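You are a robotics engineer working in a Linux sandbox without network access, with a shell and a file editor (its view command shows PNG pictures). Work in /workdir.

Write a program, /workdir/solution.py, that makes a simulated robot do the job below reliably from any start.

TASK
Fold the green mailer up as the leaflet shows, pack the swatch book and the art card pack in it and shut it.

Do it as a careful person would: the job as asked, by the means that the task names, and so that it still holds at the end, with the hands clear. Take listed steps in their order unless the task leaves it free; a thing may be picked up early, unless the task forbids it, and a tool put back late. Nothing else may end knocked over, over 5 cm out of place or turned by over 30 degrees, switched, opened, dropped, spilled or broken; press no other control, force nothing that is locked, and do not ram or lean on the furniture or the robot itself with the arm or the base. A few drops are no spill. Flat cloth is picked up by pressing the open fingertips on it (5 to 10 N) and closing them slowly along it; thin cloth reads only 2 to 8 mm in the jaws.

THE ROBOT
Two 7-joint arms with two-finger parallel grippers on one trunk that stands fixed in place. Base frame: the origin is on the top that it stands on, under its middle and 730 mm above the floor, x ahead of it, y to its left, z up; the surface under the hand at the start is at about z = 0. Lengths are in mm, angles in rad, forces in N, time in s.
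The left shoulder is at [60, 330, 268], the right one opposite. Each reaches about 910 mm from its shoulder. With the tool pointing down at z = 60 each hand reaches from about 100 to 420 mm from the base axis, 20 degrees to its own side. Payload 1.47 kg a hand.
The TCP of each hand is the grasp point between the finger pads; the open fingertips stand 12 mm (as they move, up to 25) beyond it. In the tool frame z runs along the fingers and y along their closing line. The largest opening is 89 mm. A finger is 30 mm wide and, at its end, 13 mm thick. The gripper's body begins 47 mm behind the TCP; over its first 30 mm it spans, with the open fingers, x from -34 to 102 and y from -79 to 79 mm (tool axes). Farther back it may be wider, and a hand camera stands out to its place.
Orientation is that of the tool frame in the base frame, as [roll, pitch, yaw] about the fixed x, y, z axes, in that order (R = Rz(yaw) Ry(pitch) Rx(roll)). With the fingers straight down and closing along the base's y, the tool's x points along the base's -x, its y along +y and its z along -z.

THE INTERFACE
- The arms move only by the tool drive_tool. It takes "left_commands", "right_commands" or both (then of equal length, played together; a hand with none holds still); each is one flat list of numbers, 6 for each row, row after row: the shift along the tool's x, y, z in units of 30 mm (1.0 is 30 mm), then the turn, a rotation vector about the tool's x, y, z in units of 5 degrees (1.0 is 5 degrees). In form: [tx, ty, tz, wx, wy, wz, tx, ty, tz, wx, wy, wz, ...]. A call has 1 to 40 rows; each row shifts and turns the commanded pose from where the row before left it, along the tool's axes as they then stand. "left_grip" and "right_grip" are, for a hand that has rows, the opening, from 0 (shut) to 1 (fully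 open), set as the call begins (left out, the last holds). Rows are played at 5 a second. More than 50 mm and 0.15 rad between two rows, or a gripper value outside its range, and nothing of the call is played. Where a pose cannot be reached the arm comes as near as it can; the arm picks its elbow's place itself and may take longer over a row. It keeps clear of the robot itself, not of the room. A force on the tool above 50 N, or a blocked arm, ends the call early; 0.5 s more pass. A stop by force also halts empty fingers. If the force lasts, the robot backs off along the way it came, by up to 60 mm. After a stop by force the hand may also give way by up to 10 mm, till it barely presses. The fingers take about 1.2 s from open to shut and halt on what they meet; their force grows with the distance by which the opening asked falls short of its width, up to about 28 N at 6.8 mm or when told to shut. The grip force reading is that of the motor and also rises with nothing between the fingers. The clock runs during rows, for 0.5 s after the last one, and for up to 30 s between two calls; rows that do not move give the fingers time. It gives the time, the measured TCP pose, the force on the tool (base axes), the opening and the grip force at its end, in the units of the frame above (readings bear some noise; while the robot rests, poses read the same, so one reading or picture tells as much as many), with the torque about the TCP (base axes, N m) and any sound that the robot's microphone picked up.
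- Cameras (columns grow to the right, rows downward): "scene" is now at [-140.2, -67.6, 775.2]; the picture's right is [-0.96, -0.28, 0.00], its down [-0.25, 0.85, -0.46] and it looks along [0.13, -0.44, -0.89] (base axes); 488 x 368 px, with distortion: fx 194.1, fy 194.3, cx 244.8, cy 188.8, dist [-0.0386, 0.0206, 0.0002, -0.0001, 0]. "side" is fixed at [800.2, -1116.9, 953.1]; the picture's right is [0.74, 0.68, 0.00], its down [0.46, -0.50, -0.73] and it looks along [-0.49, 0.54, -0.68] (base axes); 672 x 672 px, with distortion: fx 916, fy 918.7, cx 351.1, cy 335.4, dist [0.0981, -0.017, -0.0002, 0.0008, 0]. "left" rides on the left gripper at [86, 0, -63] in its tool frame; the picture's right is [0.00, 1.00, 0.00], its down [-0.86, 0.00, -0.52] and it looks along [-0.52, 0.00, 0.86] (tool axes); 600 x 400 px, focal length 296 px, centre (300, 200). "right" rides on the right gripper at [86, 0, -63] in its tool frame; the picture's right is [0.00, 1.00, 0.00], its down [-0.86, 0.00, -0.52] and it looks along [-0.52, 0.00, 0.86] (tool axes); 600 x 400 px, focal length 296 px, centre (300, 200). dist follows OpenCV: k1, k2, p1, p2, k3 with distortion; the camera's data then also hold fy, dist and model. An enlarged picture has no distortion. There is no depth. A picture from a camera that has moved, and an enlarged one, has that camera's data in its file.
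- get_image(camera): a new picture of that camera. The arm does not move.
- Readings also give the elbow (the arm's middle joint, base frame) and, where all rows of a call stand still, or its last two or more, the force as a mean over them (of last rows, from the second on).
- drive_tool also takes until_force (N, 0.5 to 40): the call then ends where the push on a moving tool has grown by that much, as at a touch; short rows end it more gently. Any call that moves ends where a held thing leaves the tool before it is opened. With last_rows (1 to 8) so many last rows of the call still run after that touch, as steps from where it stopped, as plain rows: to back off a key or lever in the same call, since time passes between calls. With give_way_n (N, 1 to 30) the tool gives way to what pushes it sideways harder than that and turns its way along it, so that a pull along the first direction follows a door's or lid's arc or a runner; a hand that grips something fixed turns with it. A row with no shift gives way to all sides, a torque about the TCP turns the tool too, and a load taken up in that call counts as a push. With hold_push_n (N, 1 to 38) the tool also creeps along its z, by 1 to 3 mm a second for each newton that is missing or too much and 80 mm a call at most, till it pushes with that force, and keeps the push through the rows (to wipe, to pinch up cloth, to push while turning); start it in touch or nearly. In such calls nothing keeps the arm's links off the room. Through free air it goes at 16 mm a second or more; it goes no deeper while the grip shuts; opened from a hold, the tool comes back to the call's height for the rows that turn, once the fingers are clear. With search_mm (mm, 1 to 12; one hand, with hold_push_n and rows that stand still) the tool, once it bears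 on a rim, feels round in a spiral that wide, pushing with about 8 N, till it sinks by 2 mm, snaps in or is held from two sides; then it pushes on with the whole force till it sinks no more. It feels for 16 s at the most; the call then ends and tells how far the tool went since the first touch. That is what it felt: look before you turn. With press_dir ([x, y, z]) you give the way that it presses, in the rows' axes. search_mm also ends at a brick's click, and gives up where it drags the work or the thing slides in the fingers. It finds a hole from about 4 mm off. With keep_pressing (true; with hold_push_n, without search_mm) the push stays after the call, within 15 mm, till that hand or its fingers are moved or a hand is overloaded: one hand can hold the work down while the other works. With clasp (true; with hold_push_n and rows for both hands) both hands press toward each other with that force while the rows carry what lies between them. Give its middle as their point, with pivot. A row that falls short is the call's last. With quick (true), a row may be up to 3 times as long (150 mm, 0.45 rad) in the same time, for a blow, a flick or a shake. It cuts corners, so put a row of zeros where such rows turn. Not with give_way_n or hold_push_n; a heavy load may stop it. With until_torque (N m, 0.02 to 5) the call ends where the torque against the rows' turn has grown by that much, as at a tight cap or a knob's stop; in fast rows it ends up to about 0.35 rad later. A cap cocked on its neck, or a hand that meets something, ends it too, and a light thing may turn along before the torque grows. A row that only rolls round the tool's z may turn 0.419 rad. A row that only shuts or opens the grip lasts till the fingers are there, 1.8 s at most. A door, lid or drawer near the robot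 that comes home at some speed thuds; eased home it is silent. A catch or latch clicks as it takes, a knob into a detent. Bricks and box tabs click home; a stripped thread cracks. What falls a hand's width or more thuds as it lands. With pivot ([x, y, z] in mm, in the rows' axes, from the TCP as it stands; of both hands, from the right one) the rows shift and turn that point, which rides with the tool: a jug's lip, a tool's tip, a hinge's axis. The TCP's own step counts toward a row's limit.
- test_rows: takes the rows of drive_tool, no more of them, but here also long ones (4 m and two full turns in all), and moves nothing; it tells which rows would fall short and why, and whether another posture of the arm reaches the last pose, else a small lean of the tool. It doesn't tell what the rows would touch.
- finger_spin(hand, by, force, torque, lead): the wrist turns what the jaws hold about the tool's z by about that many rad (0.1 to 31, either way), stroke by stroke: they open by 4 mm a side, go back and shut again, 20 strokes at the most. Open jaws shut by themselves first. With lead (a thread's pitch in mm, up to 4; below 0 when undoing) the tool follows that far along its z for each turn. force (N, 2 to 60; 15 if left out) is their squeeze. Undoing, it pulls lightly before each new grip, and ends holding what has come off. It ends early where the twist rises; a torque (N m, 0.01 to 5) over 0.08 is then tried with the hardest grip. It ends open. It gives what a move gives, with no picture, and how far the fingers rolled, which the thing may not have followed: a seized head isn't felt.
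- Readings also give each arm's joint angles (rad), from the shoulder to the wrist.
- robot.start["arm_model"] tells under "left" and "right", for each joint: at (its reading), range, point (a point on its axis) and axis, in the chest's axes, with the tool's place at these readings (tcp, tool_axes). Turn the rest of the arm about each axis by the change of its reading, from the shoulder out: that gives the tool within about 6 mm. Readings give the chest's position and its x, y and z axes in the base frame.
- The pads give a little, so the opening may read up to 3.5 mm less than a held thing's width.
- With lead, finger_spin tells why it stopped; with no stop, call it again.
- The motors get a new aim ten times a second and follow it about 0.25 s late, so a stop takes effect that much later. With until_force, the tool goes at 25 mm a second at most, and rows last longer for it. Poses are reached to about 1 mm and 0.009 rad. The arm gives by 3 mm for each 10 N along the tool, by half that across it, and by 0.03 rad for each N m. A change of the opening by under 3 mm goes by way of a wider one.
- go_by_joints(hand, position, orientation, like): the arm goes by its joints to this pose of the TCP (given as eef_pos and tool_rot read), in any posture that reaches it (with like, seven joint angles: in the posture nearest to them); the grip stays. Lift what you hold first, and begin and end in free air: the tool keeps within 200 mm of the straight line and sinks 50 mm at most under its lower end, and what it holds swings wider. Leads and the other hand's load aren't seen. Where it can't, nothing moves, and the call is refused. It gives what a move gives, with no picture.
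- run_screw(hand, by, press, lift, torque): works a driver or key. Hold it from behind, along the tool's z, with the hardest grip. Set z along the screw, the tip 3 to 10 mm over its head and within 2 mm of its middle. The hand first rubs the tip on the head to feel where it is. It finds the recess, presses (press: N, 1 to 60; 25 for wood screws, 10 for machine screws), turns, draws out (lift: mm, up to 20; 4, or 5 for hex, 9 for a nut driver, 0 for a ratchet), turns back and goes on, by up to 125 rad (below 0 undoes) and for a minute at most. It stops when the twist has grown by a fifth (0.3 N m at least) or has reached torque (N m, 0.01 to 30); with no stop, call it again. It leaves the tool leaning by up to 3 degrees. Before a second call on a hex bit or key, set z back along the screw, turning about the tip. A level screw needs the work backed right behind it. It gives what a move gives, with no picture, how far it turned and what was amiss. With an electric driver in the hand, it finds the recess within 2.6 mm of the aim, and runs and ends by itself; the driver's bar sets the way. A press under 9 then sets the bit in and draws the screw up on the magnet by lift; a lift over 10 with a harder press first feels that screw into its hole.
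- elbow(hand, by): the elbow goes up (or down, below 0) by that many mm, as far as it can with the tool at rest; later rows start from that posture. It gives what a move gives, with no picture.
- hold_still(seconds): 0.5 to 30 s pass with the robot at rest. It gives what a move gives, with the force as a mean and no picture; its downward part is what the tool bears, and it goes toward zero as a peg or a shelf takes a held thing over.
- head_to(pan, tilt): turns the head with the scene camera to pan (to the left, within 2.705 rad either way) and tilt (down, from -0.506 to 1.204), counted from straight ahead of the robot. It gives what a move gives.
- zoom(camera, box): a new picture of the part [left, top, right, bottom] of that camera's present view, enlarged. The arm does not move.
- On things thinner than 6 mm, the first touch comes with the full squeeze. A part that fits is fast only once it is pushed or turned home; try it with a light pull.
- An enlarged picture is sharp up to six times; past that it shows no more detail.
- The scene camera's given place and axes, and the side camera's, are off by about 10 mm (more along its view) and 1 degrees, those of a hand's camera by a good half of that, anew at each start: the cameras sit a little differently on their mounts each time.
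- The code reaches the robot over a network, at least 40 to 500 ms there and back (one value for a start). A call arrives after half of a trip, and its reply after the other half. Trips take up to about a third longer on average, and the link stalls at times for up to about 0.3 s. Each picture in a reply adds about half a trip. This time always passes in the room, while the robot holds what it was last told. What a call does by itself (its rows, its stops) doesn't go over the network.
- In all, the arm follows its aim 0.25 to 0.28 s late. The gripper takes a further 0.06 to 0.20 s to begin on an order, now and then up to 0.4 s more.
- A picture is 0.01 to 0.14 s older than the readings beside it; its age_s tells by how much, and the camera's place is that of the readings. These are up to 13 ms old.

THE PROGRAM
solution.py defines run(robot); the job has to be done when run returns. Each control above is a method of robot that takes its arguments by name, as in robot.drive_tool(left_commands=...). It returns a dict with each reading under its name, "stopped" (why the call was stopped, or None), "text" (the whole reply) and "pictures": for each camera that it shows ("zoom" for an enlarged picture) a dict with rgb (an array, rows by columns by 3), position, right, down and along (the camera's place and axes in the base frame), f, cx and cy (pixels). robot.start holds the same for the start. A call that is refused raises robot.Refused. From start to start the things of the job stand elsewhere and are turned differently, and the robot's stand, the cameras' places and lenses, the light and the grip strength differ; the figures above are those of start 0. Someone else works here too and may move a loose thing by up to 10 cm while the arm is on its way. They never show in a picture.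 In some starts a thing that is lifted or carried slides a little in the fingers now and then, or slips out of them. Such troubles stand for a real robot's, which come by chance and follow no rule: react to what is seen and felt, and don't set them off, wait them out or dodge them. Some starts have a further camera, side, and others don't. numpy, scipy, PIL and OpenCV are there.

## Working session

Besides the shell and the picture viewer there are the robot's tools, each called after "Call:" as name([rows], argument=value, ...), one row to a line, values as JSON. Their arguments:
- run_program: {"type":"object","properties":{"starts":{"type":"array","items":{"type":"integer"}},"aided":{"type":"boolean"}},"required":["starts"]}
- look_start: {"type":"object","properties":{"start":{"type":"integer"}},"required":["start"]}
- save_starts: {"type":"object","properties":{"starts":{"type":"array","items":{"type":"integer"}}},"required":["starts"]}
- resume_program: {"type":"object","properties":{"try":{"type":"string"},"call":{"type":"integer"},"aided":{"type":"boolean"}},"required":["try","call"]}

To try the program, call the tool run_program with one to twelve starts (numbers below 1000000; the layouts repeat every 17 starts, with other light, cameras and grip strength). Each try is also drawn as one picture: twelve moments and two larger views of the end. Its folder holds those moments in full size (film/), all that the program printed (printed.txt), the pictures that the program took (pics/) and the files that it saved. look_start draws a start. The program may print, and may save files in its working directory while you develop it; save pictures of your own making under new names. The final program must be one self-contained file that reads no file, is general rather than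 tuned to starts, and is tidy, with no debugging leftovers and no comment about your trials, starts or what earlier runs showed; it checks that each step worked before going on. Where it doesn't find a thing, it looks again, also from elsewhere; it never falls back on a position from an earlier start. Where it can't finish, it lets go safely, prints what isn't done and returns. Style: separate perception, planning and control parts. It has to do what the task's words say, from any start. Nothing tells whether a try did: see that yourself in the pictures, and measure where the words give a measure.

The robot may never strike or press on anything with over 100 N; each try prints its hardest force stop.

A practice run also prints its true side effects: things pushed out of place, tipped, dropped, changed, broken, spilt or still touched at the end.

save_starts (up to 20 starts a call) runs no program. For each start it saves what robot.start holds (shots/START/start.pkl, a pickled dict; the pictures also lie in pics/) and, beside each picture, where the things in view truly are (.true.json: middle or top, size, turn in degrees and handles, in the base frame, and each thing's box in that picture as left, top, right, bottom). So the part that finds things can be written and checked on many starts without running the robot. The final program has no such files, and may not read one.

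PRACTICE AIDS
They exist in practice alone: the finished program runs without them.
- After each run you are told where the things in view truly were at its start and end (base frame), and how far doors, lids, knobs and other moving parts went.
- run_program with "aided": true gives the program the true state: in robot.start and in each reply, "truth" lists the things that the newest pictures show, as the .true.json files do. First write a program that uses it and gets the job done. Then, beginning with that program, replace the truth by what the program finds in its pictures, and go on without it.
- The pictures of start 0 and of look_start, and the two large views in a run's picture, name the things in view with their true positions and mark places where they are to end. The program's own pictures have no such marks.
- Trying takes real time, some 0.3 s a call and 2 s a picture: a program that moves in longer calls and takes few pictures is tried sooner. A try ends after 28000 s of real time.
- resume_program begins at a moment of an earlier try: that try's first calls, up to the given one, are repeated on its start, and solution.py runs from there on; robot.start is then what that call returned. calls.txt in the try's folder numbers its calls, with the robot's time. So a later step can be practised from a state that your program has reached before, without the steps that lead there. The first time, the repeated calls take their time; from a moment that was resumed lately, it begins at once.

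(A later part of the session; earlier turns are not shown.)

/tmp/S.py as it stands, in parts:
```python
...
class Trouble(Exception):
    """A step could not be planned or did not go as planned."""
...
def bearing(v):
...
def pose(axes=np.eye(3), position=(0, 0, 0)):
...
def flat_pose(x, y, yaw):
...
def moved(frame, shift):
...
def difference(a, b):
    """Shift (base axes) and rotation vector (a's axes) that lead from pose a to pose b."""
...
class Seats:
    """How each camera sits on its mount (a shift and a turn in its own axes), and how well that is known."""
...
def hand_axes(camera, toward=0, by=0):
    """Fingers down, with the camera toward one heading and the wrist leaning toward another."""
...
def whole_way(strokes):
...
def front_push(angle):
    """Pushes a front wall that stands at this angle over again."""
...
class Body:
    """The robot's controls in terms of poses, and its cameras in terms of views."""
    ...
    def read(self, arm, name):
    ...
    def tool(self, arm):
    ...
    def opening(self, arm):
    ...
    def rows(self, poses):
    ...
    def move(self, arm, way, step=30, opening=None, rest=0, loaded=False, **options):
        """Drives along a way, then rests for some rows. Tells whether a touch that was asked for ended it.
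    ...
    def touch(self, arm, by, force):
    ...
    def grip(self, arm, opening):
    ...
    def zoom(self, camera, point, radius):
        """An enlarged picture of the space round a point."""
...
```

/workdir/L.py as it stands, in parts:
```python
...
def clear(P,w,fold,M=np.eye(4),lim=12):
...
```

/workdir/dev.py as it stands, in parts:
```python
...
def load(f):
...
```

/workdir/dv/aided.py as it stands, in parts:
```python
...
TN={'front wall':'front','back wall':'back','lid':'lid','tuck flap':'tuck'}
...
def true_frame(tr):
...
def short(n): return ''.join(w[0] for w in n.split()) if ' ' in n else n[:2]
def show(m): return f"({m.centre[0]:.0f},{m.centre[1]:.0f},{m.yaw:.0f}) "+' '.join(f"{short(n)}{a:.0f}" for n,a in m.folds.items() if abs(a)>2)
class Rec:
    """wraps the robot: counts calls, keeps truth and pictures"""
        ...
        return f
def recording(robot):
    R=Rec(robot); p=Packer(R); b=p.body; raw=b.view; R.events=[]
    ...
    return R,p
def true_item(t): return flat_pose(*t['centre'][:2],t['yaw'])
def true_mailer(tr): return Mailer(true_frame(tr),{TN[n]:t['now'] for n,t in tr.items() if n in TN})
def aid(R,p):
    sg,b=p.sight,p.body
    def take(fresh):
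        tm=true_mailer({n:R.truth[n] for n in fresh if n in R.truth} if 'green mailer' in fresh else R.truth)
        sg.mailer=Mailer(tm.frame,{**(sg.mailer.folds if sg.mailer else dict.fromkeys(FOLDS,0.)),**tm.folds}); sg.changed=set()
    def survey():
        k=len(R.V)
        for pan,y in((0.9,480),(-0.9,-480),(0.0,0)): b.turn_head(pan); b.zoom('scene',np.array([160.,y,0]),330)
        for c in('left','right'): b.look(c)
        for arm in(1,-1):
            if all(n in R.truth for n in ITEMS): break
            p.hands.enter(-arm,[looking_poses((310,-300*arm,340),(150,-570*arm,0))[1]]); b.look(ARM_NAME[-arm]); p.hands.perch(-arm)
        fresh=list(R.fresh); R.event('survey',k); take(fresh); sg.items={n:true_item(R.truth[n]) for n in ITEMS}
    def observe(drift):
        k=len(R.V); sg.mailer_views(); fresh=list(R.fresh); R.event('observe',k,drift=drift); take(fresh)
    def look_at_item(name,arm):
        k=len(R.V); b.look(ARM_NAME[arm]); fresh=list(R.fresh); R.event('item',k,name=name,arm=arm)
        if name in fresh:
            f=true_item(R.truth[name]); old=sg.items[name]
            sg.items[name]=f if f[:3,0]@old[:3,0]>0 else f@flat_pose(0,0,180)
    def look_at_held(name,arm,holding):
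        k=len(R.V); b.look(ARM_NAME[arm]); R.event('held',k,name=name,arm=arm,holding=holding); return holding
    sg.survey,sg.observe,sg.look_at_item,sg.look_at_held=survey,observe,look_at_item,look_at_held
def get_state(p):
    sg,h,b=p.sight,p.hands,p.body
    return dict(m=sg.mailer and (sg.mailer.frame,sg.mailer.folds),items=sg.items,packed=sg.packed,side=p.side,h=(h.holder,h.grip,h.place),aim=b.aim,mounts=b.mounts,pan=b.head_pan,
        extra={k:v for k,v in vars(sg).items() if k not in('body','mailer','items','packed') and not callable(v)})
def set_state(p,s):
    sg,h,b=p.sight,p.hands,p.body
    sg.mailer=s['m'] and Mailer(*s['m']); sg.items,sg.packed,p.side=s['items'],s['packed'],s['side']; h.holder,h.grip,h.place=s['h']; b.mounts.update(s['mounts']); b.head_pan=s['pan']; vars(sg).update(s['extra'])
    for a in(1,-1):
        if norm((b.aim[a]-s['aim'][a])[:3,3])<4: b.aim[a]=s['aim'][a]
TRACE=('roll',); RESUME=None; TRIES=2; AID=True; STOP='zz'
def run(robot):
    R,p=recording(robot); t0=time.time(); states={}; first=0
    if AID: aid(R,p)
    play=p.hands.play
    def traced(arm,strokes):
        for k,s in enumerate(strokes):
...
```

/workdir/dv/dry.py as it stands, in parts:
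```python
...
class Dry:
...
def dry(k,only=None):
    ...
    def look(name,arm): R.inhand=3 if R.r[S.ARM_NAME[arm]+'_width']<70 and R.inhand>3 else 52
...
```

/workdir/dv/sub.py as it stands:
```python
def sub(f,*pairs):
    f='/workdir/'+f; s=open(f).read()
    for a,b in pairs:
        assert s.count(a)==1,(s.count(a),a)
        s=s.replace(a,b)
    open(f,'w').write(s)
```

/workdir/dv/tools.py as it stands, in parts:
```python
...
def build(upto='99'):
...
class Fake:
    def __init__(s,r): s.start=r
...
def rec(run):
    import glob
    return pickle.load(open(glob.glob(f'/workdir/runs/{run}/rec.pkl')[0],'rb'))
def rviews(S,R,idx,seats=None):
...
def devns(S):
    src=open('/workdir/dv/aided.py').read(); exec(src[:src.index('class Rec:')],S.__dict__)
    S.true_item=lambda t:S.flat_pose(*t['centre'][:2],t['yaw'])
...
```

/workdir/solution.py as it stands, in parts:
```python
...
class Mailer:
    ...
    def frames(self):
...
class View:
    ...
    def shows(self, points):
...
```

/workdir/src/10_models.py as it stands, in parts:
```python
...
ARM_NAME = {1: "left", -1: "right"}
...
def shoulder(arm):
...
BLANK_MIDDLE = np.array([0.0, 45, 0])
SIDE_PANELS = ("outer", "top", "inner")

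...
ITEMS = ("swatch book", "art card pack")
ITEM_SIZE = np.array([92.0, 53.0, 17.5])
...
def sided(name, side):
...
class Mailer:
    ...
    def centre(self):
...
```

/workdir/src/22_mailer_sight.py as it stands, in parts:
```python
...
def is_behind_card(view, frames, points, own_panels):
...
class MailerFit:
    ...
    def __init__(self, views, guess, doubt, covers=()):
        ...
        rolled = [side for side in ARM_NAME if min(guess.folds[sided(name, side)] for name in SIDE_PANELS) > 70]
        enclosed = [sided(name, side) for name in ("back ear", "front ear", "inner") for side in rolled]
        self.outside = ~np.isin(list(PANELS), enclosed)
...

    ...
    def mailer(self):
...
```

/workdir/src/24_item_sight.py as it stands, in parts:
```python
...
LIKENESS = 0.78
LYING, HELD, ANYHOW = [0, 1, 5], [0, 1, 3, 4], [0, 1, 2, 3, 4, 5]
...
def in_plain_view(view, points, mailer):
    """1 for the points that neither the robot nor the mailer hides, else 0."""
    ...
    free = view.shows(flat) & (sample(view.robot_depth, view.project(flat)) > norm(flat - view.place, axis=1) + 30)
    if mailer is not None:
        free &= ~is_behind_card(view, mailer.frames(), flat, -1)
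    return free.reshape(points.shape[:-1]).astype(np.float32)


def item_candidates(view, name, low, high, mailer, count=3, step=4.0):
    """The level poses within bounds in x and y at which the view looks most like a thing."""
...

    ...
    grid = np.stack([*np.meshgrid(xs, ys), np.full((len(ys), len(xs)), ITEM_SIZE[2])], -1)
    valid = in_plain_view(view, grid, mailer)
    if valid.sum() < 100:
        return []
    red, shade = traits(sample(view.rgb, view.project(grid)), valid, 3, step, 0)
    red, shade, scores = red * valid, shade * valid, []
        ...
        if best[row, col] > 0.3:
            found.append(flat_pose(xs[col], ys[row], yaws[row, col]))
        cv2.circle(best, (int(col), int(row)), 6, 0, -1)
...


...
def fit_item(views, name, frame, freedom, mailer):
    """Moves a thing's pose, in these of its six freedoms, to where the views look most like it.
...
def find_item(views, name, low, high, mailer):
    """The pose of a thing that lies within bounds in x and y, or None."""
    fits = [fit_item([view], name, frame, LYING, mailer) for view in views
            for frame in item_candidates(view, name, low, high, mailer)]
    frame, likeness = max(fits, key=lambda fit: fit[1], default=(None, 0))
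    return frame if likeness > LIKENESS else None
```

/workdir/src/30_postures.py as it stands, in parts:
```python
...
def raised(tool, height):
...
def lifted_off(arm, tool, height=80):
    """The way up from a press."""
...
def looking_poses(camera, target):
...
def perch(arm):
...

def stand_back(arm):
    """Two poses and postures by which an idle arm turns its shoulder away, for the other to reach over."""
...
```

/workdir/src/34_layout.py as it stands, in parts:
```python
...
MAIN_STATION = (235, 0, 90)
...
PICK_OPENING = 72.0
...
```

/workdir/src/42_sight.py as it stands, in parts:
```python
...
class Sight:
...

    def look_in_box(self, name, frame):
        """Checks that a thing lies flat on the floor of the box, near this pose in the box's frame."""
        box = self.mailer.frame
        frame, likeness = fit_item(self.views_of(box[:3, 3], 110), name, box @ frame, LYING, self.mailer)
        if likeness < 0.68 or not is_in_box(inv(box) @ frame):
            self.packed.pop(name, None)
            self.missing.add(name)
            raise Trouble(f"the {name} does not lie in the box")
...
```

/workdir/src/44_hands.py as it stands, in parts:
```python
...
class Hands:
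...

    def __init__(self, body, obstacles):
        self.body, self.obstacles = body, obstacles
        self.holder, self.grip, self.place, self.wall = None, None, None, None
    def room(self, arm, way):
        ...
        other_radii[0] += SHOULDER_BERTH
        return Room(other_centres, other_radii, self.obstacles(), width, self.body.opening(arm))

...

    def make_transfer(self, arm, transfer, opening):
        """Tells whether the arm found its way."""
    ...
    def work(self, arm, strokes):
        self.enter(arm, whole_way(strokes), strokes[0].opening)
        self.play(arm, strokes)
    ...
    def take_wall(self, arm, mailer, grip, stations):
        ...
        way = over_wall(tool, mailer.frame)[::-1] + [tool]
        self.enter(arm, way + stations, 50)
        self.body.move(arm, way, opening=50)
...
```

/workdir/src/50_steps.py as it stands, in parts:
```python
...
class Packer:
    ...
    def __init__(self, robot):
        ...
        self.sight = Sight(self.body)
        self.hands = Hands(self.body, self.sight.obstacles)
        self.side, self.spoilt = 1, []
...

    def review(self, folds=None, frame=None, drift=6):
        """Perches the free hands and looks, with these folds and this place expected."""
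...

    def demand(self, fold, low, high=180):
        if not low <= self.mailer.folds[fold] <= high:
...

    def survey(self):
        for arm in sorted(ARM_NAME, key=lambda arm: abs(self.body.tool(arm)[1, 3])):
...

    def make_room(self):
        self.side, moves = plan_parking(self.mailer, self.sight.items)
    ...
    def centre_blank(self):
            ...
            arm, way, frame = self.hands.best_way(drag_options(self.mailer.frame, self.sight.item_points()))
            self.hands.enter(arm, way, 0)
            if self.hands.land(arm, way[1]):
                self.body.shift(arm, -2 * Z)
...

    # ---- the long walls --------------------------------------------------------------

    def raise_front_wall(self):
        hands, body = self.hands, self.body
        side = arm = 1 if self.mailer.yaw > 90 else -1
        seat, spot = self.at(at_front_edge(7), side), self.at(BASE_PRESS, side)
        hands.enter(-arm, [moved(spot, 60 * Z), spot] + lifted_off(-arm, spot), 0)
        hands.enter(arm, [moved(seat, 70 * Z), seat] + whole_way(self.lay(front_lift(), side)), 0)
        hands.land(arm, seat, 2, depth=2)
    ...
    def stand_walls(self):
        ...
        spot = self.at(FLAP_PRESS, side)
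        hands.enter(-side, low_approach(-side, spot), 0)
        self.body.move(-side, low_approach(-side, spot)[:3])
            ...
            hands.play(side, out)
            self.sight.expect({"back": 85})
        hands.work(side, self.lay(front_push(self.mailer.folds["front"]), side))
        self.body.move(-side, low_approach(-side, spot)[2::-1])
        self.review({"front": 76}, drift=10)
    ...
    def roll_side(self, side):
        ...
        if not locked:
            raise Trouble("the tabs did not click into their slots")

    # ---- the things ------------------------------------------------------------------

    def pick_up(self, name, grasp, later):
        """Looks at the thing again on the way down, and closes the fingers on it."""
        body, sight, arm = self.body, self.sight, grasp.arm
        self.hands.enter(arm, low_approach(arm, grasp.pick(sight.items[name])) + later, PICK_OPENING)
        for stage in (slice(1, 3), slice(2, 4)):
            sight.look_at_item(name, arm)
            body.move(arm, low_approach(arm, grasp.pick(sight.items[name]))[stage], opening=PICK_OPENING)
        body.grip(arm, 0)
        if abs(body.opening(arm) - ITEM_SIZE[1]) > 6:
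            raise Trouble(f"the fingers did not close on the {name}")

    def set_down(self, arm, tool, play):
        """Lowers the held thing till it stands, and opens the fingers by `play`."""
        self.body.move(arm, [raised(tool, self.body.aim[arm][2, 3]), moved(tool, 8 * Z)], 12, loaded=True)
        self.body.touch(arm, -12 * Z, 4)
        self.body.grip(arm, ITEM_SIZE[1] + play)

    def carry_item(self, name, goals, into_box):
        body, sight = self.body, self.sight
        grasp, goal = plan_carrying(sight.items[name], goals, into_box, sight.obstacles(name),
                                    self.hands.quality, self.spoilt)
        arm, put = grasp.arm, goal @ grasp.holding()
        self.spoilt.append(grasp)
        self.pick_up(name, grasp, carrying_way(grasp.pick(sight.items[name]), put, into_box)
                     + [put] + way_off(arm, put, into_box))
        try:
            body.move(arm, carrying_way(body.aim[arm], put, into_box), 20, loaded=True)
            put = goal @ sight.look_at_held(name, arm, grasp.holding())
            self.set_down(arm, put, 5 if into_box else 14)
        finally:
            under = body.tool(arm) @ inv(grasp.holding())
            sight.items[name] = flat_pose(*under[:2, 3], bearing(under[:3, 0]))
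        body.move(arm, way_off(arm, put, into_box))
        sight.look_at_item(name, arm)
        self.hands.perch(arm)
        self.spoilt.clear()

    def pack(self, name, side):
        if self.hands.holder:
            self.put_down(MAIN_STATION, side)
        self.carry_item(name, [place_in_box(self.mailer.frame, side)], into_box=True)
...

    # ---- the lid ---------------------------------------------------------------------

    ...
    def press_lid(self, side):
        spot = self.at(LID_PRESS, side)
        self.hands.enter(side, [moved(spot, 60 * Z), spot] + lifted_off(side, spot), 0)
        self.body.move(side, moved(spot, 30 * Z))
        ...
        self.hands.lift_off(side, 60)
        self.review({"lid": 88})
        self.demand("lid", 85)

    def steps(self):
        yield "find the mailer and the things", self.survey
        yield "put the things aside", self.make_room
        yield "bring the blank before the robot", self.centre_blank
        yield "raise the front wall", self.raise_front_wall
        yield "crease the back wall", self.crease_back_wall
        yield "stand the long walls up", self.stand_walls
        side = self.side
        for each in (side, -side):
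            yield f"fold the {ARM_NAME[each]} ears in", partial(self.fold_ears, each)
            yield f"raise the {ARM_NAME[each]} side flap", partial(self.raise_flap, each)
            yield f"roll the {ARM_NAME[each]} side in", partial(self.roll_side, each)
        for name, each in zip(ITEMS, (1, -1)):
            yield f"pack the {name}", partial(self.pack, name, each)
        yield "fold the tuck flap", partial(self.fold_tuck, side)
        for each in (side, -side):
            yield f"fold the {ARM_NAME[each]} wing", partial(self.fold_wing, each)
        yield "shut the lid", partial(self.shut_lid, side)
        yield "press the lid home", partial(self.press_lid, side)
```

```bash
cd /workdir; cat > src/60_job.py <<'EOF'
# ======================================================================================
# The job
# ======================================================================================

TRIES = 6


def attempt(packer, name, action, folds):
    """Tries a step, and again after a fresh look at the folds that it may have changed. Tells whether it worked."""
    for tried in range(TRIES):
        try:
            if tried:
                packer.recover(folds)
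            action()
            return True
        except Trouble as trouble:
            print(f"Trying to {name}: {trouble}.")
    return False


def do_job(packer):
    steps = packer.steps()
    for name, action, folds in steps:
        if not attempt(packer, name, action, folds):
            print("Not done:", "; ".join([name] + [step[0] for step in steps]) + ".")
            return
    print("The mailer is folded, packed and shut.")


def run(robot):
    packer = Packer(robot)
    try:
        do_job(packer)
    finally:
        with suppress(Trouble):
            packer.let_go()
EOF
python3 - <<'EOF'
import sys; sys.path.insert(0,'dv')
from sub import sub
sub('src/44_hands.py',
("""    def __init__(self, body, obstacles):
        self.body, self.obstacles = body, obstacles""","""    def __init__(self, body, sight):
        self.body, self.sight = body, sight"""),
("self.obstacles(), width","self.sight.obstacles(), width"),
("""    def make_transfer(self""",'''    def approach(self, arm, way, opening=None):
        """Enters a way that leads to the mailer, and makes sure that the mailer is still there."""
        self.enter(arm, way, opening)
        if not self.holder:
            self.sight.confirm()

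    def make_transfer(self'''),
("self.enter(arm, whole_way(strokes), strokes[0].opening)","self.approach(arm, whole_way(strokes), strokes[0].opening)"),
("self.enter(arm, way + stations, 50)","self.approach(arm, way + stations, 50)"))
sub('src/30_postures.py',
("def stand_back(arm):",'''def lookout(arm):
    """From where a hand sees the table behind its own shoulder."""
    return looking_poses((310, 300 * arm, 340), (150, 570 * arm, 0))[1]


def crosswise_look(arm):
    """A second pose with the work in view, turned far from the perch, which shows how the camera sits."""
    return pose(hand_axes(240 * arm, 65 * arm, 38), (300, 150 * arm, 265))


def stand_back(arm):'''))
s=open('src/50_steps.py').read()
a=s.index('    def review('); b=s.index('    def demand(')
s=s[:a]+'''    def perch_hands(self):
        for arm in sorted(ARM_NAME, key=lambda arm: arm * self.body.tool(arm)[1, 3]):
            if arm != self.hands.holder:
                self.hands.perch(arm)

    def review(self, folds=None, frame=None, drift=6):
        """Perches the free hands and looks, with these folds and this place expected."""
        self.sight.expect(folds or {}, frame)
        self.perch_hands()
        self.sight.observe(drift)
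        if self.hands.holder:
            self.hands.learn_hold(self.mailer.frame)

    def let_go(self):
        """Sets down what is carried, and takes both hands away from the work."""
        body, hands = self.body, self.hands
        for arm in sorted(ARM_NAME, key=lambda arm: arm == hands.holder):
            if ITEM_SIZE[1] - 6 < body.opening(arm) < ITEM_SIZE[1] + 4 and body.read(arm, "finger_force") > 5:
                with suppress(Trouble):
                    body.touch(arm, (20 - body.tool(arm)[2, 3]) * Z, 4)
            if body.tool(arm)[2, 3] < 260:
                hands.withdraw(arm)
        self.perch_hands()

    def recover(self, folds):
        """After trouble: frees both hands and looks at how things stand."""
        self.let_go()
        if self.mailer:
            self.review({fold: self.mailer.folds[fold] for fold in folds}, drift=40)
            self.search()

'''+s[b:]
a=s.index('    def survey('); b=s.index('    def make_room(')
s=s[:a]+'''    def view_from(self, arm, tool):
        self.hands.enter(arm, [tool])
        view = self.body.look(ARM_NAME[arm])
        self.hands.perch(arm)
        return view

    def search(self):
        """Looks for what is missing: from the head and the perches first, then from elsewhere."""
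        sight = self.sight
        if not sight.missing:
            return
        self.perch_hands()
        views = sight.table_views()
        sight.find_missing(views)
        first = 1 if self.mailer and self.mailer.centre[1] > 0 else -1
        for place, arm in product((lookout, crosswise_look), (first, -first)):
            if sight.missing:
                views.append(self.view_from(arm, place(arm)))
                sight.find_missing(views if "mailer" in sight.missing else views[-1:])
        if sight.missing:
            raise Trouble(f"the {' and the '.join(sorted(sight.missing))} cannot be seen")

'''+s[b:]
a=s.index('    def pick_up('); b=s.index('    # ---- the lid')
s=s[:a]+'''    def pick_up(self, name, grasp, later):
        """Looks at the thing again on the way down, and closes the fingers on it."""
        body, sight, arm = self.body, self.sight, grasp.arm
        self.hands.enter(arm, low_approach(arm, grasp.pick(sight.items[name])) + later, PICK_OPENING)
        sight.look_at_item(name, arm)
        body.move(arm, low_approach(arm, grasp.pick(sight.items[name]))[1:3], opening=PICK_OPENING)
        sight.look_at_item(name, arm)
        self.spoilt.append(grasp)
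        if body.move(arm, low_approach(arm, grasp.pick(sight.items[name]))[2:], 5, until_force=8):
            raise Trouble(f"a finger met something beside the {name}")
        body.grip(arm, 0)
        if abs(body.opening(arm) - ITEM_SIZE[1]) > 6:
            raise Trouble(f"the fingers did not close on the {name}")

    def set_down(self, name, grasp, goal):
        """Lowers the held thing till it stands at its goal; if it meets something before, lifts it and looks again."""
        body, arm = self.body, grasp.arm
        height = body.aim[arm][2, 3]
        for _ in range(3):
            put = goal @ self.sight.look_at_held(name, arm, grasp.holding())
            body.move(arm, raised(put, height), 12, loaded=True)
            body.move(arm, moved(put, -4 * Z), 4, loaded=True, until_force=4)
            if body.tool(arm)[2, 3] < put[2, 3] + 9:
                return put
            body.move(arm, raised(put, height), 12, loaded=True)
        raise Trouble(f"the {name} does not go down to its place")

    def carry_item(self, name, goals, into_box):
        body, sight = self.body, self.sight
        grasp, goal = plan_carrying(sight.items[name], goals, into_box, sight.obstacles(name),
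                                    self.hands.quality, self.spoilt)
        arm, put = grasp.arm, goal @ grasp.holding()
        self.pick_up(name, grasp, carrying_way(grasp.pick(sight.items[name]), put, into_box)
                     + [put] + way_off(arm, put, into_box))
        self.spoilt.clear()
        if into_box:
            sight.confirm()
        sight.missing.add(name)
        body.move(arm, carrying_way(body.aim[arm], put, into_box), 20, loaded=True)
        put = self.set_down(name, grasp, goal)
        body.grip(arm, ITEM_SIZE[1] + (5 if into_box else 14))
        sight.items[name] = goal
        sight.missing.remove(name)
        body.move(arm, way_off(arm, put, into_box))
        if not into_box:
            sight.look_at_item(name, arm)
        self.hands.perch(arm)

    def pack(self, name, side):
        sight = self.sight
        if self.hands.holder:
            self.put_down(MAIN_STATION, side)
        if not is_in_box(inv(self.mailer.frame) @ sight.items[name]):
            self.carry_item(name, [place_in_box(self.mailer.frame, side)], into_box=True)
        sight.packed[name] = inv(self.mailer.frame) @ sight.items.pop(name)
        self.review()
        sight.look_in_box(name)

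'''+s[b:]
a=s.index('    def steps(')
s=s[:a]+'''    def steps(self):
        """What each step is for, how it is done, and which folds it may change."""
        yield "find the mailer and the things", self.search, []
        yield "put the things aside", self.make_room, []
        yield "bring the blank before the robot", self.centre_blank, []
        yield "check the cameras on the blank", self.calibrate, []
        yield "raise the front wall", self.raise_front_wall, ["front"]
        yield "crease the back wall", self.crease_back_wall, ["front", "back"]
        yield "stand the long walls up", self.stand_walls, ["front", "back"]
        side = self.side
        for each in (side, -side):
            ears, flap = ([sided(name, each) for name in names] for names in (EARS, SIDE_PANELS))
            yield f"fold the {ARM_NAME[each]} ears in", partial(self.fold_ears, each), ["front", "back", *ears]
            yield f"raise the {ARM_NAME[each]} side flap", partial(self.raise_flap, each), ["front", *flap]
            yield f"roll the {ARM_NAME[each]} side in", partial(self.roll_side, each), ["front", "back", *flap]
        for name, each in zip(ITEMS, (1, -1)):
            yield f"pack the {name}", partial(self.pack, name, each), []
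        yield "fold the tuck flap", partial(self.fold_tuck, side), ["lid", "tuck"]
        for each in (side, -side):
            yield f"fold the {ARM_NAME[each]} wing", partial(self.fold_wing, each), [sided("wing", each)]
        yield "shut the lid", partial(self.shut_lid, side), ["lid", "tuck"]
        yield "press the lid home", partial(self.press_lid, side), ["lid"]


'''
open('src/50_steps.py','w').write(s)
sub('src/50_steps.py',
("Hands(self.body, self.sight.obstacles)","Hands(self.body, self.sight)"),
("            self.hands.enter(arm, way, 0)\n","            self.hands.approach(arm, way, 0)\n"),
("""    # ---- the long walls""",'''    def calibrate(self):
        views = self.sight.mailer_views() + [self.view_from(arm, crosswise_look(arm)) for arm in ARM_NAME]
        if not self.sight.calibrate(views, self.mailer):
            raise Trouble("the pictures of the blank do not agree")

    # ---- the long walls'''),
("""        hands, body = self.hands, self.body
        side = arm = 1""","""        hands, body = self.hands, self.body
        self.centre_blank()
        side = arm = 1"""),
("hands.enter(arm, [moved(seat, 70 * Z), seat]","hands.approach(arm, [moved(seat, 70 * Z), seat]"),
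("hands.enter(-side, low_approach(-side, spot), 0)","hands.approach(-side, low_approach(-side, spot), 0)"),
("""self.sight.expect({"back": 85})""","""self.sight.expect({"back": 85, "lid": 3, sided("back ear", side): 0, sided("back ear", -side): -18})"""),
("""        hands.work(side, self.lay(front_push(self.mailer.folds["front"]), side))
""","""        strokes = self.lay(front_push(self.mailer.folds["front"]), side)
        hands.enter(side, whole_way(strokes), 0)
        hands.play(side, strokes)
"""),
("""            raise Trouble("the tabs did not click into their slots")
""","""            raise Trouble("the tabs did not click into their slots")
        self.sight.settle({sided(name, side): 90 for name in EARS + SIDE_PANELS})
"""),
("self.hands.enter(side, [moved(spot, 60 * Z), spot] + lifted_off(side, spot), 0)","self.hands.approach(side, [moved(spot, 60 * Z), spot] + lifted_off(side, spot), 0)"),
("""self.review({"lid": 88})
        self.demand("lid", 85)""","""self.review({"lid": 88})
        self.demand("lid", 83)"""),
)
sub('src/10_models.py',('SIDE_PANELS = ("outer", "top", "inner")','EARS, SIDE_PANELS = ("back ear", "front ear"), ("outer", "top", "inner")'))
sub('src/22_mailer_sight.py',('for name in ("back ear", "front ear", "inner") for','for name in (*EARS, "inner") for'))
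sub('src/42_sight.py',
('''    def look_in_box(self, name, frame):
        """Checks that a thing lies flat on the floor of the box, near this pose in the box's frame."""
        box = self.mailer.frame
''','''    def look_in_box(self, name):
        """Checks that a thing that was packed lies flat within the walls."""
        box, frame = self.mailer.frame, self.packed.pop(name)
'''),("            self.packed.pop(name, None)\n",""))
s=open('dv/aided.py').read()
s=s[:s.index('def recording(')]+'''def true_item(t): return flat_pose(*t['centre'][:2],t['yaw'])
def true_mailer(tr): return Mailer(true_frame(tr),{TN[n]:t['now'] for n,t in tr.items() if n in TN})
def off(a,b): d=inv(a)@b; return f"{d[0,3]:.1f},{d[1,3]:.1f},{bearing(d[:3,0]):.1f}"
def recording(robot):
    R=Rec(robot); p=Packer(R); b=p.body; sg=p.sight; raw=b.view; R.events=[]; R.support=0
    def view(camera,picture):
        pic=dict(picture); pic['rgb']=cv2.imencode('.png',np.asarray(pic['rgb'],np.uint8))[1]
        R.V.append(dict(camera=camera,picture=pic,reading={k:v for k,v in b.reading.items() if k not in('pictures','text','truth')},call=R.n)); v=raw(camera,picture); v.index=len(R.V)-1; return v
    b.view=view
    fm=sg.fit_mailer
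    def fit_mailer(v,d):
        f=fm(v,d); R.support=f"{R.support or ''} s{f.support:.2f}"; return f
    sg.fit_mailer=fit_mailer
    def wrapped(kind):
        f=getattr(sg,kind)
        def g(*a):
            k=len(R.V); given=a and isinstance(a[0],list); R.support=0; t0=time.time()
            if not given: R.fresh={}
            e=dict(kind=kind,step=R.step,holder=p.hands.holder,call=R.n,guess=sg.mailer and (sg.mailer.frame,dict(sg.mailer.folds)),changed=set(sg.changed),loose=set(sg.loose),items=dict(sg.items),packed=dict(sg.packed),seats=b.seats.values.copy(),args=() if given else a)
            r=None; err=''
            try: r=f(*a); return r
            except Trouble as t: err='!!'; raise
            finally:
                e.update(views=[v.index for v in a[0]] if given else list(range(k,len(R.V))),truth=dict(R.truth),fresh=list(R.fresh),result=sg.mailer and (sg.mailer.frame,dict(sg.mailer.folds))); R.events.append(e)
                tr=R.truth if given else {n:R.truth[n] for n in R.fresh}; txt=''
                if kind in('observe','calibrate','confirm') and sg.mailer:
                    txt=f"{R.support or ''} "
                    if 'green mailer' in tr:
                        tm=true_mailer(tr); R.true=tm
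                        txt+=off(tm.frame,sg.mailer.frame)+' '+' '.join(f"{short(n)}{x:.0f}{sg.mailer.folds[n]-x:+.0f}" for n,x in tm.folds.items() if abs(sg.mailer.folds[n]-x)>4 and kind=='observe')
                    else: txt+=show(sg.mailer)
                for n in(ITEMS if kind=='find_missing' else a[:1] if kind.startswith('look') else()):
                    fr=b.tool(a[1])@inv(r) if kind=='look_at_held' and r is not None else sg.mailer.frame@sg.packed[n] if n in sg.packed else sg.items.get(n)
                    txt+=f" {n[:3]} "+('none' if fr is None or(n in sg.missing and kind!='look_at_held') else off(true_item(tr[n]),fr) if n in tr else str(fr[:3,3].round()))
                R.log.append(f"-- e{len(R.events)-1} {kind} {txt} {err} {time.time()-t0:.0f}s")
        setattr(sg,kind,g)
    for kind in('observe','calibrate','confirm','find_missing','look_at_item','look_at_held','look_in_box'): wrapped(kind)
    R.true=None
    return R,p
def get_state(p):
    sg,h,b=p.sight,p.hands,p.body
    return dict(m=sg.mailer and (sg.mailer.frame,sg.mailer.folds),p={k:v for k,v in vars(p).items() if k not in('body','sight','hands','spoilt') and not callable(v)},h=(h.holder,h.grip,h.place,h.wall),aim=b.aim,seats=vars(b.seats),pan=b.head_pan,
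        extra={k:v for k,v in vars(sg).items() if k not in('body','mailer') and not callable(v)})
def set_state(p,s):
    sg,h,b=p.sight,p.hands,p.body
    sg.mailer=s['m'] and Mailer(*s['m']); vars(p).update(s['p']); h.holder,h.grip,h.place,h.wall=s['h']; vars(b.seats).update(s['seats']); b.head_pan=s['pan']; vars(sg).update(s['extra'])
    for a in(1,-1):
        if norm((b.aim[a]-s['aim'][a])[:3,3])<4: b.aim[a]=s['aim'][a]
TRACE=(); RESUME=None; TRIES=3; STOP='zz'; RECOVER=False
def run(robot):
    R,p=recording(robot); t0=time.time(); states=[]; first=0
    play=p.hands.play
    def traced(arm,strokes):
        for k,s in enumerate(strokes):
            play(arm,[s])
            if any(t in R.step for t in TRACE):
                R.fresh={}
                for c in('scene','left','right'): R.get_image(camera=c)
                R.log.append('   true '+' '.join(f"{short(TN[n])}{t['now']:.0f}" for n,t in R.fresh.items() if n in TN and abs(t['now'])>2))
    p.hands.play=traced
    if RESUME: first,R.n,st=pickle.loads(base64.b64decode(RESUME)); set_state(p,st)
    real=p.steps; recover=p.recover
    def recovering(folds):
        try: recover(folds)
        except Trouble as e: R.log.append('== recover TROUBLE '+str(e)[:90]); raise
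    p.recover=recovering
    def steps():
        for k,(name,f,folds) in enumerate(real()):
            if k<first: continue
            def g(k=k,name=name,f=f):
                states.append(pickle.dumps((k,R.n,get_state(p)))); R.step=name; R.hard=0; n0=R.n; err=''; i=len(states)-1
                try: f()
                except Trouble as e:
                    err='TROUBLE '+str(e)[:90]; k0=len(R.V); R.fresh={}
                    if p.mailer:
                        for c in('scene','left','right'): p.body.zoom(c,p.mailer.centre+30*Z,220)
                    if 'green mailer' in R.fresh: R.true=true_mailer(R.fresh)
                    err+=f' v{k0}'; raise
                finally: R.log.append(f"== s{i} @{n0} {name[:22]} F{R.hard:.0f} {show(R.true or p.mailer) if p.mailer else ''} {err}")
            yield name,g,folds
            if name.startswith(STOP): return
    p.steps=steps
    try: do_job(p); p.let_go()
    finally:
        open('log.txt','w').write('\\n'.join(R.log)+'\\n'); print(f'{time.time()-t0:.0f}s {R.n} calls cpu {time.process_time():.0f}')
        for i in range(0,len(R.V),60): pickle.dump(R.V[i:i+60],open(f'views{i//60:02}.pkl','wb'))
        pickle.dump(dict(events=R.events,states=states),open('rec.pkl','wb'))
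'''
open('dv/aided.py','w').write(s)
sub('dv/tools.py',("    return pickle.load(open(glob.glob(f'/workdir/runs/{run}/rec.pkl')[0],'rb'))","""    d=glob.glob(f'/workdir/runs/{run}')[0]; R=pickle.load(open(d+'/rec.pkl','rb'))
    if 'V' not in R: R['V']=[v for f in sorted(glob.glob(d+'/views??.pkl')) for v in pickle.load(open(f,'rb'))]
    return R"""))
EOF
cat dv/dry.py; df -h /workdir | tail -1; du -sh runs
```

```text
"""kinematic dry run: python3 dv/dry.py layouts... ; env SET='NAME=val;..'"""
import sys,os; sys.path.insert(0,'/workdir/dv')
from tools import *
import numpy as np
S=build('59'); exec(os.environ.get('SET',''),S.__dict__)
from scipy.spatial.transform import Rotation as Rot
class Dry:
    class Refused(Exception): pass
    def __init__(s,k):
        s.start={a:b for a,b in start(k).items() if a!='pictures'}; s.r=dict(s.start); s.m={}; s.why={}; s.n=0
    def put(s,arm,q):
        n=S.ARM_NAME[arm]; ax,p,_,pts=S.kinematics(arm,q[None]); s.r[n+'_joint angles']=q.tolist(); s.r[n+'_eef_pos']=p[0].tolist(); s.r[n+'_tool_rot']=Rot.from_matrix(ax[0]).as_euler('xyz').tolist()
        b=s.p.body; b.reading=s.r; room=S.Room(*b.balls(-arm),np.zeros((1,3))-500,900,b.opening(arm)); T=S.pose(ax[0],p[0])
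        C=S.apply(T,np.vstack([S.block_corners(x) for x in S.hand_blocks(room.opening)])); c,r=S.arm_balls(arm,q[None])
        O=S.apply(S.inv(b.tool(-arm)),C)
        for k,v in dict(leaf=min(S.stand_gap(C[None],np.zeros(len(C)),room)[0],S.stand_gap(c,r,room)[0]),arm=S.arm_margin(arm,q[None],room)[0],mast=S.capsule_gap(C[None],0,S.MAST+[S.column(1),S.column(-1)])[0],
            other=min(S.block_distance(O,S.hand_blocks(b.opening(-arm))).min(),S.ball_gap(C[None],0,room.other_centres[:-10],room.other_radii[:-10])[0]),wide=465-max(abs(C[:,1]).max(),(abs(c[0,:,1])+r).max())).items():
            if v<s.m.get(k,999):
                s.m[k]=v; s.why[k]=f"{n[0]}{p[0].round().astype(int).tolist()}".replace(' ','')+(min(terms(S,arm,q[None],room).items(),key=lambda t:t[1][0])[0] +str(q.round(1)).replace('  ',' ') if k=='arm' else '')
    def rep(s,stopped=None,text=''): s.n+=1; return {**s.r,'stopped':stopped,'text':text}
    def drive_tool(s,until_force=None,**kw):
        for arm,n in S.ARM_NAME.items():
            if n+'_commands' not in kw: continue
            if n+'_grip' in kw: s.r[n+'_width']=max(kw[n+'_grip']*89,s.inhand)
            P=s.p.body.aim[arm].copy(); q=np.array(s.r[n+'_joint angles']); rows=np.reshape(kw[n+'_commands'],(-1,6))
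            if until_force: rows=rows[:len(rows)*6//11+1]
            for r in rows:
                P=P@S.pose(Rot.from_rotvec(np.radians(r[3:]*5)).as_matrix(),r[:3]*30); q,left=S.converge(arm,q[None],P,3); q=q[0]
                if np.abs(r).max()>0: s.put(arm,q)
            f=-s.p.mailer.frame[:3,1]*5 if s.p.mailer else np.zeros(3); s.r[n+'_ft_force']=[f[0],f[1],30]
        return s.rep('as was asked' if until_force else None,'heard: click, click')
    inhand=3
    def go_by_joints(s,hand,position,orientation,like):
        arm=1 if hand=='left' else -1; q0=np.array(s.r[hand+'_joint angles'])
        for t in np.linspace(0,1,9)[1:]: s.put(arm,q0+t*(np.array(like)-q0))
        return s.rep()
    def hold_still(s,seconds): return s.rep()
def dry(k,only=None):
    R=Dry(k); p=R.p=S.Packer(R); T=truth0(k); sg=p.sight; out=[]
    def survey():
        f=lambda t:S.flat_pose(*t['centre'][:2],t['yaw'])
        sg.mailer=S.Mailer(f(T['green mailer'])); sg.items={n:f(T[n]) for n in S.ITEMS}
    def look(name,arm): R.inhand=3 if R.r[S.ARM_NAME[arm]+'_width']<70 and R.inhand>3 else 52
    sg.survey=survey; sg.observe=lambda drift:None; sg.look_at_item=look; sg.look_at_held=lambda n,a,g:g; p.search=lambda *a:None; p.calibrate=lambda:None
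    raw=S.plan_transfer.raw if hasattr(S.plan_transfer,'raw') else S.plan_transfer
    def pt(*a,**kw):
        t=raw(*a,**kw)
        if sys._getframe(2).f_code.co_name=='quality': return t
        if t.margin<float(os.environ.get('EX',-999)): print(k,R.step,a[0],round(t.margin)); explain(S,*a); sys.stdout.flush()
        R.m['plan']=min(R.m.get('plan',999),t.margin); return t
    pt.raw=raw; S.plan_transfer=pt
    for name,f in p.steps():
        R.m={}; R.step=name; t=time.time(); err=''
        try: f()
        except S.Trouble as e: err='TROUBLE '+str(e)
        bad=' '.join(f"{a}={b:.0f}{R.why.get(a,'') if WHY else ''}" for a,b in R.m.items() if b<LIM)
        if (bad or err) and not name.startswith('find'): out.append(f"{k:2} {name[:24]:24} {bad} {err}".replace("'",''))
        if err or name.startswith(STOP): break
    return out+[f'{k:2} side {p.side} calls {R.n}']
WHY=os.environ.get('WHY','1')=='1'; LIM=float(os.environ.get('LIM',5)); STOP=os.environ.get('STOP','zz')
if __name__=='__main__':
    from multiprocessing import Pool
    with Pool(os.cpu_count()) as P:
        for o in P.map(dry,[int(a) for a in sys.argv[1:]] or range(17)): print('\n'.join(o))
/dev/vda        252G  2.2G   79G   3% /
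684M	runs
```

```bash
cd /workdir; export OMP_NUM_THREADS=1 OPENBLAS_NUM_THREADS=1; python3 - <<'EOF'
import sys; sys.path.insert(0,'dv')
from sub import sub
sub('dv/dry.py',
("sg.survey=survey; sg.observe=lambda drift:None; sg.look_at_item=look; sg.look_at_held=lambda n,a,g:g; p.search=lambda *a:None; p.calibrate=lambda:None",
 "sg.table_views=sg.mailer_views=lambda:[]; sg.find_missing=lambda v:(survey(),sg.missing.clear()); sg.observe=lambda drift:None; sg.look_at_item=look; sg.look_at_held=lambda n,a,g:g; sg.calibrate=lambda *a:True; sg.confirm=lambda:None; sg.look_in_box=p.body.look=lambda n:None"),
("for name,f in p.steps():","for name,f,_ in p.steps():"),
("    def look(name,arm): R.inhand=3 if R.r[S.ARM_NAME[arm]+'_width']<70 and R.inhand>3 else 52\n","    def look(name,arm): R.inhand=52\n"),
("R.m={}; R.step=name;","R.m={}; R.inhand=3; R.step=name;"),
("            if until_force: rows=rows[:len(rows)*6//11+1]\n","            if until_force in(4,8) and s.inhand>3: until_force=None\n            if until_force: rows=rows[:len(rows)*6//11+1]\n"))
EOF
cat > /tmp/t_s.py <<'EOF'
import sys,os; sys.path.insert(0,'/workdir/dv')
from tools import *
import numpy as np
S=devns(build('59'))
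R=rec('076_start5')
class B:
    seats=S.Seats()
    def look(s,c): return s.V[0]
    def tool(s,a): return s.T(a)
b=B(); sg=S.Sight(b); t=time.time()
e=R['events'][0]; sg.find_missing(rviews(S,R,e['views'],b.seats)); print(sg.missing,S.show(sg.mailer),{n:(f[:2,3],S.bearing(f[:3,0])) for n,f in sg.items.items()},time.time()-t)
for i,e in enumerate(R['events'][1:]):
    b.V=V=rviews(S,R,e['views'],b.seats); sg.views_of=lambda *a:V; t=time.time()
    bb=S.Body(Fake(R['V'][e['views'][0]]['reading'])); b.T=bb.tool
    sg.mailer=S.Mailer(*e['guess']); sg.packed=dict(e['packed']); sg.items={n:(f if n not in e['truth'] or f[:3,0]@S.true_item(e['truth'][n])[:3,0]>0 else f@S.flat_pose(0,0,180)) for n,f in e['items'].items()}
    try:
        if e['kind']=='item': sg.look_at_item(e['name'],e['arm']); print('item',e['step'],(S.inv(S.true_item(e['truth'][e['name']]))@sg.items[e['name']])[:2,3],round(time.time()-t,1))
        if e['kind']=='held': h=sg.look_at_held(e['name'],e['arm'],e['holding']); print('held',S.difference(e['holding'],h))
        if e['kind']=='observe':
            if i%4==0: sg.confirm()
            if e['step'].startswith('pack'):
                for n in list(sg.packed):
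                    sg.packed[n]=S.moved(S.inv(sg.mailer.frame)@S.true_item(e['truth'][n]),(1,1,3)); sg.look_in_box(n); print('box',n,sg.packed[n][:3,3])
    except S.Trouble as x: print(i+1,e['kind'],e['step'],x)
EOF
(python3 dv/dry.py 6 > /tmp/dry.txt 2>&1 &) ; python3 /tmp/t_s.py; sleep 45; cat /tmp/dry.txt
```

```text
set() (178,62,126)  {'art card pack': (array([ 286.99, -306.18]), np.float64(-143.29948301389683)), 'swatch book': (array([309.53, 341.91]), np.float64(-53.40239860854283))} 70.32169985771179
item put the things aside [0.13 1.2 ] 0.6
item put the things aside [0.58 1.3 ] 0.6
held (array([-0.02,  0.  , -0.02]), array([-0.,  0.,  0.]))
item put the things aside [-0.25  1.86] 0.5
item put the things aside [ 0.26 -0.55] 0.4
item put the things aside [ 0.12 -0.58] 0.8
held (array([2.87, 0.  , 0.02]), array([ 0.  , -0.01, -0.  ]))
item put the things aside [ 0.65 -0.31] 0.4
9 observe bring the blank before the robot the mailer has been moved
13 observe bring the blank before the robot the mailer has been moved
17 observe bring the blank before the robot the mailer has been moved
item pack the swatch book [ 0.88 -0.29] 0.4
item pack the swatch book [ 0.68 -0.41] 0.4
held (array([ 2.22,  0.  , -0.1 ]), array([ 0.  , -0.02,  0.  ]))
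item pack the swatch book [ 3.32 -0.86] 0.4
box swatch book [35.58  5.17  3.  ]
item pack the art card pack [ 0.15 -2.18] 0.4
item pack the art card pack [-0.11 -2.31] 0.4
held (array([0., 0., 0.]), array([0., 0., 0.]))
item pack the art card pack [ 2.27 -1.38] 0.6
box swatch book [34.76  5.23  3.  ]
box art card pack [-32.97   3.22   3.  ]
```

```bash
cd /workdir; export OMP_NUM_THREADS=1 OPENBLAS_NUM_THREADS=1; cat /tmp/dry.txt; cat > /tmp/t_p.py <<'EOF'
import sys,os; sys.path.insert(0,'/workdir/dv')
from tools import *
import numpy as np, cProfile, pstats
S=devns(build('59'))
R=rec('076_start5')
class B: seats=S.Seats()
b=B(); sg=S.Sight(b); e=R['events'][0]; V=rviews(S,R,e['views'],b.seats); print(len(V))
cProfile.run('sg.find_missing(V)','/tmp/prof'); pstats.Stats('/tmp/prof').sort_stats('cumtime').print_stats(12)
EOF
python3 /tmp/t_p.py | cut -c1-120 | grep -v '^$'; cat /tmp/dry.txt
```

```text
8
Mon Dec 21 18:18:58 2026    /tmp/prof
         1065741 function calls in 32.740 seconds
   Ordered by: cumulative time
   List reduced from 254 to 12 due to restriction <12>
   ncalls  tottime  percall  cumtime  percall filename:lineno(function)
        1    0.000    0.000   32.740   32.740 {built-in method builtins.exec}
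        1    0.000    0.000   32.740   32.740 <string>:1(<module>)
        1    0.000    0.000   32.740   32.740 /tmp/S.py:1763(find_missing)
        2    0.002    0.001   31.361   15.681 /tmp/S.py:822(find_item)
       16    0.460    0.029   20.042    1.253 /tmp/S.py:746(item_candidates)
       42    0.188    0.004   11.317    0.269 /tmp/S.py:788(fit_item)
     2304    0.013    0.000   10.628    0.005 /tmp/S.py:748(summed)
     2304   10.615    0.005   10.615    0.005 {filter2D}
      120    0.071    0.001   10.175    0.085 /tmp/S.py:737(in_plain_view)
      184    7.093    0.039    9.552    0.052 /tmp/S.py:518(is_behind_card)
     2288    0.201    0.000    7.112    0.003 /tmp/S.py:798(misses)
     2392    0.096    0.000    4.424    0.002 /tmp/S.py:792(centred)
 6 put the things aside     wide=-24r[317,-279,141] 
 6 bring the blank before t wide=2r[368,-167,348] 
 6 raise the front wall     plan=3 leaf=-2l[354,29,28] arm=3r[185,-36,20]own[ 0.6 -0.  0.7 2.9 1.  0.1 1.7] wide=3r[185,-36,140] 
 6 crease the back wall     leaf=-1l[338,177,48] mast=-8r[187,18,69] 
 6 stand the long walls up  plan=-12 leaf=-16r[387,98,51] arm=-6r[7,112,192]mast[ 0.5 -0.1 1.2 2.2 0.1 1. -1.5] wide=2r[193,-50,197] 
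 6 fold the right ears in   plan=-17 leaf=-13r[362,-60,45] 
 6 fold the left ears in    leaf=-10l[360,63,47] 
 6 pack the swatch book     wide=-72r[308,-415,69] 
 6 side -1 calls 303
```

```bash
cd /workdir; export OMP_NUM_THREADS=1 OPENBLAS_NUM_THREADS=1; python3 - <<'EOF'
import sys; sys.path.insert(0,'dv')
from sub import sub
sub('src/24_item_sight.py',
("""    valid = in_plain_view(view, grid, mailer)
    if valid.sum() < 100:
        return []
""","""    shown = view.shows(grid)
    if shown.sum() < 100:
        return []
    grid = grid[shown.any(1)][:, shown.any(0)]
    valid = in_plain_view(view, grid, mailer)
"""),
("flat_pose(xs[col], ys[row], yaws[row, col])","flat_pose(*grid[row, col, :2], yaws[row, col])"),
("""    if mailer is not None:
        free &= ~is_behind_card(view, mailer.frames(), flat, -1)
""","""    if mailer is not None and any(mailer.folds.values()):
        free[free] = ~is_behind_card(view, mailer.frames(), flat[free], -1)
"""),
("""    fits = [fit_item([view], name, frame, LYING, mailer) for view in views
            for frame in item_candidates(view, name, low, high, mailer)]
    frame, likeness = max(fits, key=lambda fit: fit[1], default=(None, 0))
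    return frame if likeness > LIKENESS else None
""","""    best = (None, LIKENESS)
    for view in views:
        fits = [fit_item([view], name, frame, LYING, mailer) for frame in item_candidates(view, name, low, high, mailer)]
        best = max([best, *fits], key=lambda fit: fit[1])
        if best[1] > LIKENESS + 0.08:
            break
    return best[0]
"""),
("any(mailer.folds.values())","max(mailer.folds.values()) > 5"))
EOF
python3 /tmp/t_p.py | cut -c1-120 | grep -v '^$' | head -9; sh mk dv/aided.py; python3 -c "import ast;ast.parse(open('/workdir/solution.py').read())"
```

```text
8
Mon Dec 21 18:19:20 2026    /tmp/prof
         428908 function calls in 5.598 seconds
   Ordered by: cumulative time
   List reduced from 254 to 12 due to restriction <12>
   ncalls  tottime  percall  cumtime  percall filename:lineno(function)
        1    0.000    0.000    5.598    5.598 {built-in method builtins.exec}
        1    0.000    0.000    5.598    5.598 <string>:1(<module>)
        1    0.000    0.000    5.598    5.598 /tmp/S.py:1768(find_missing)
```

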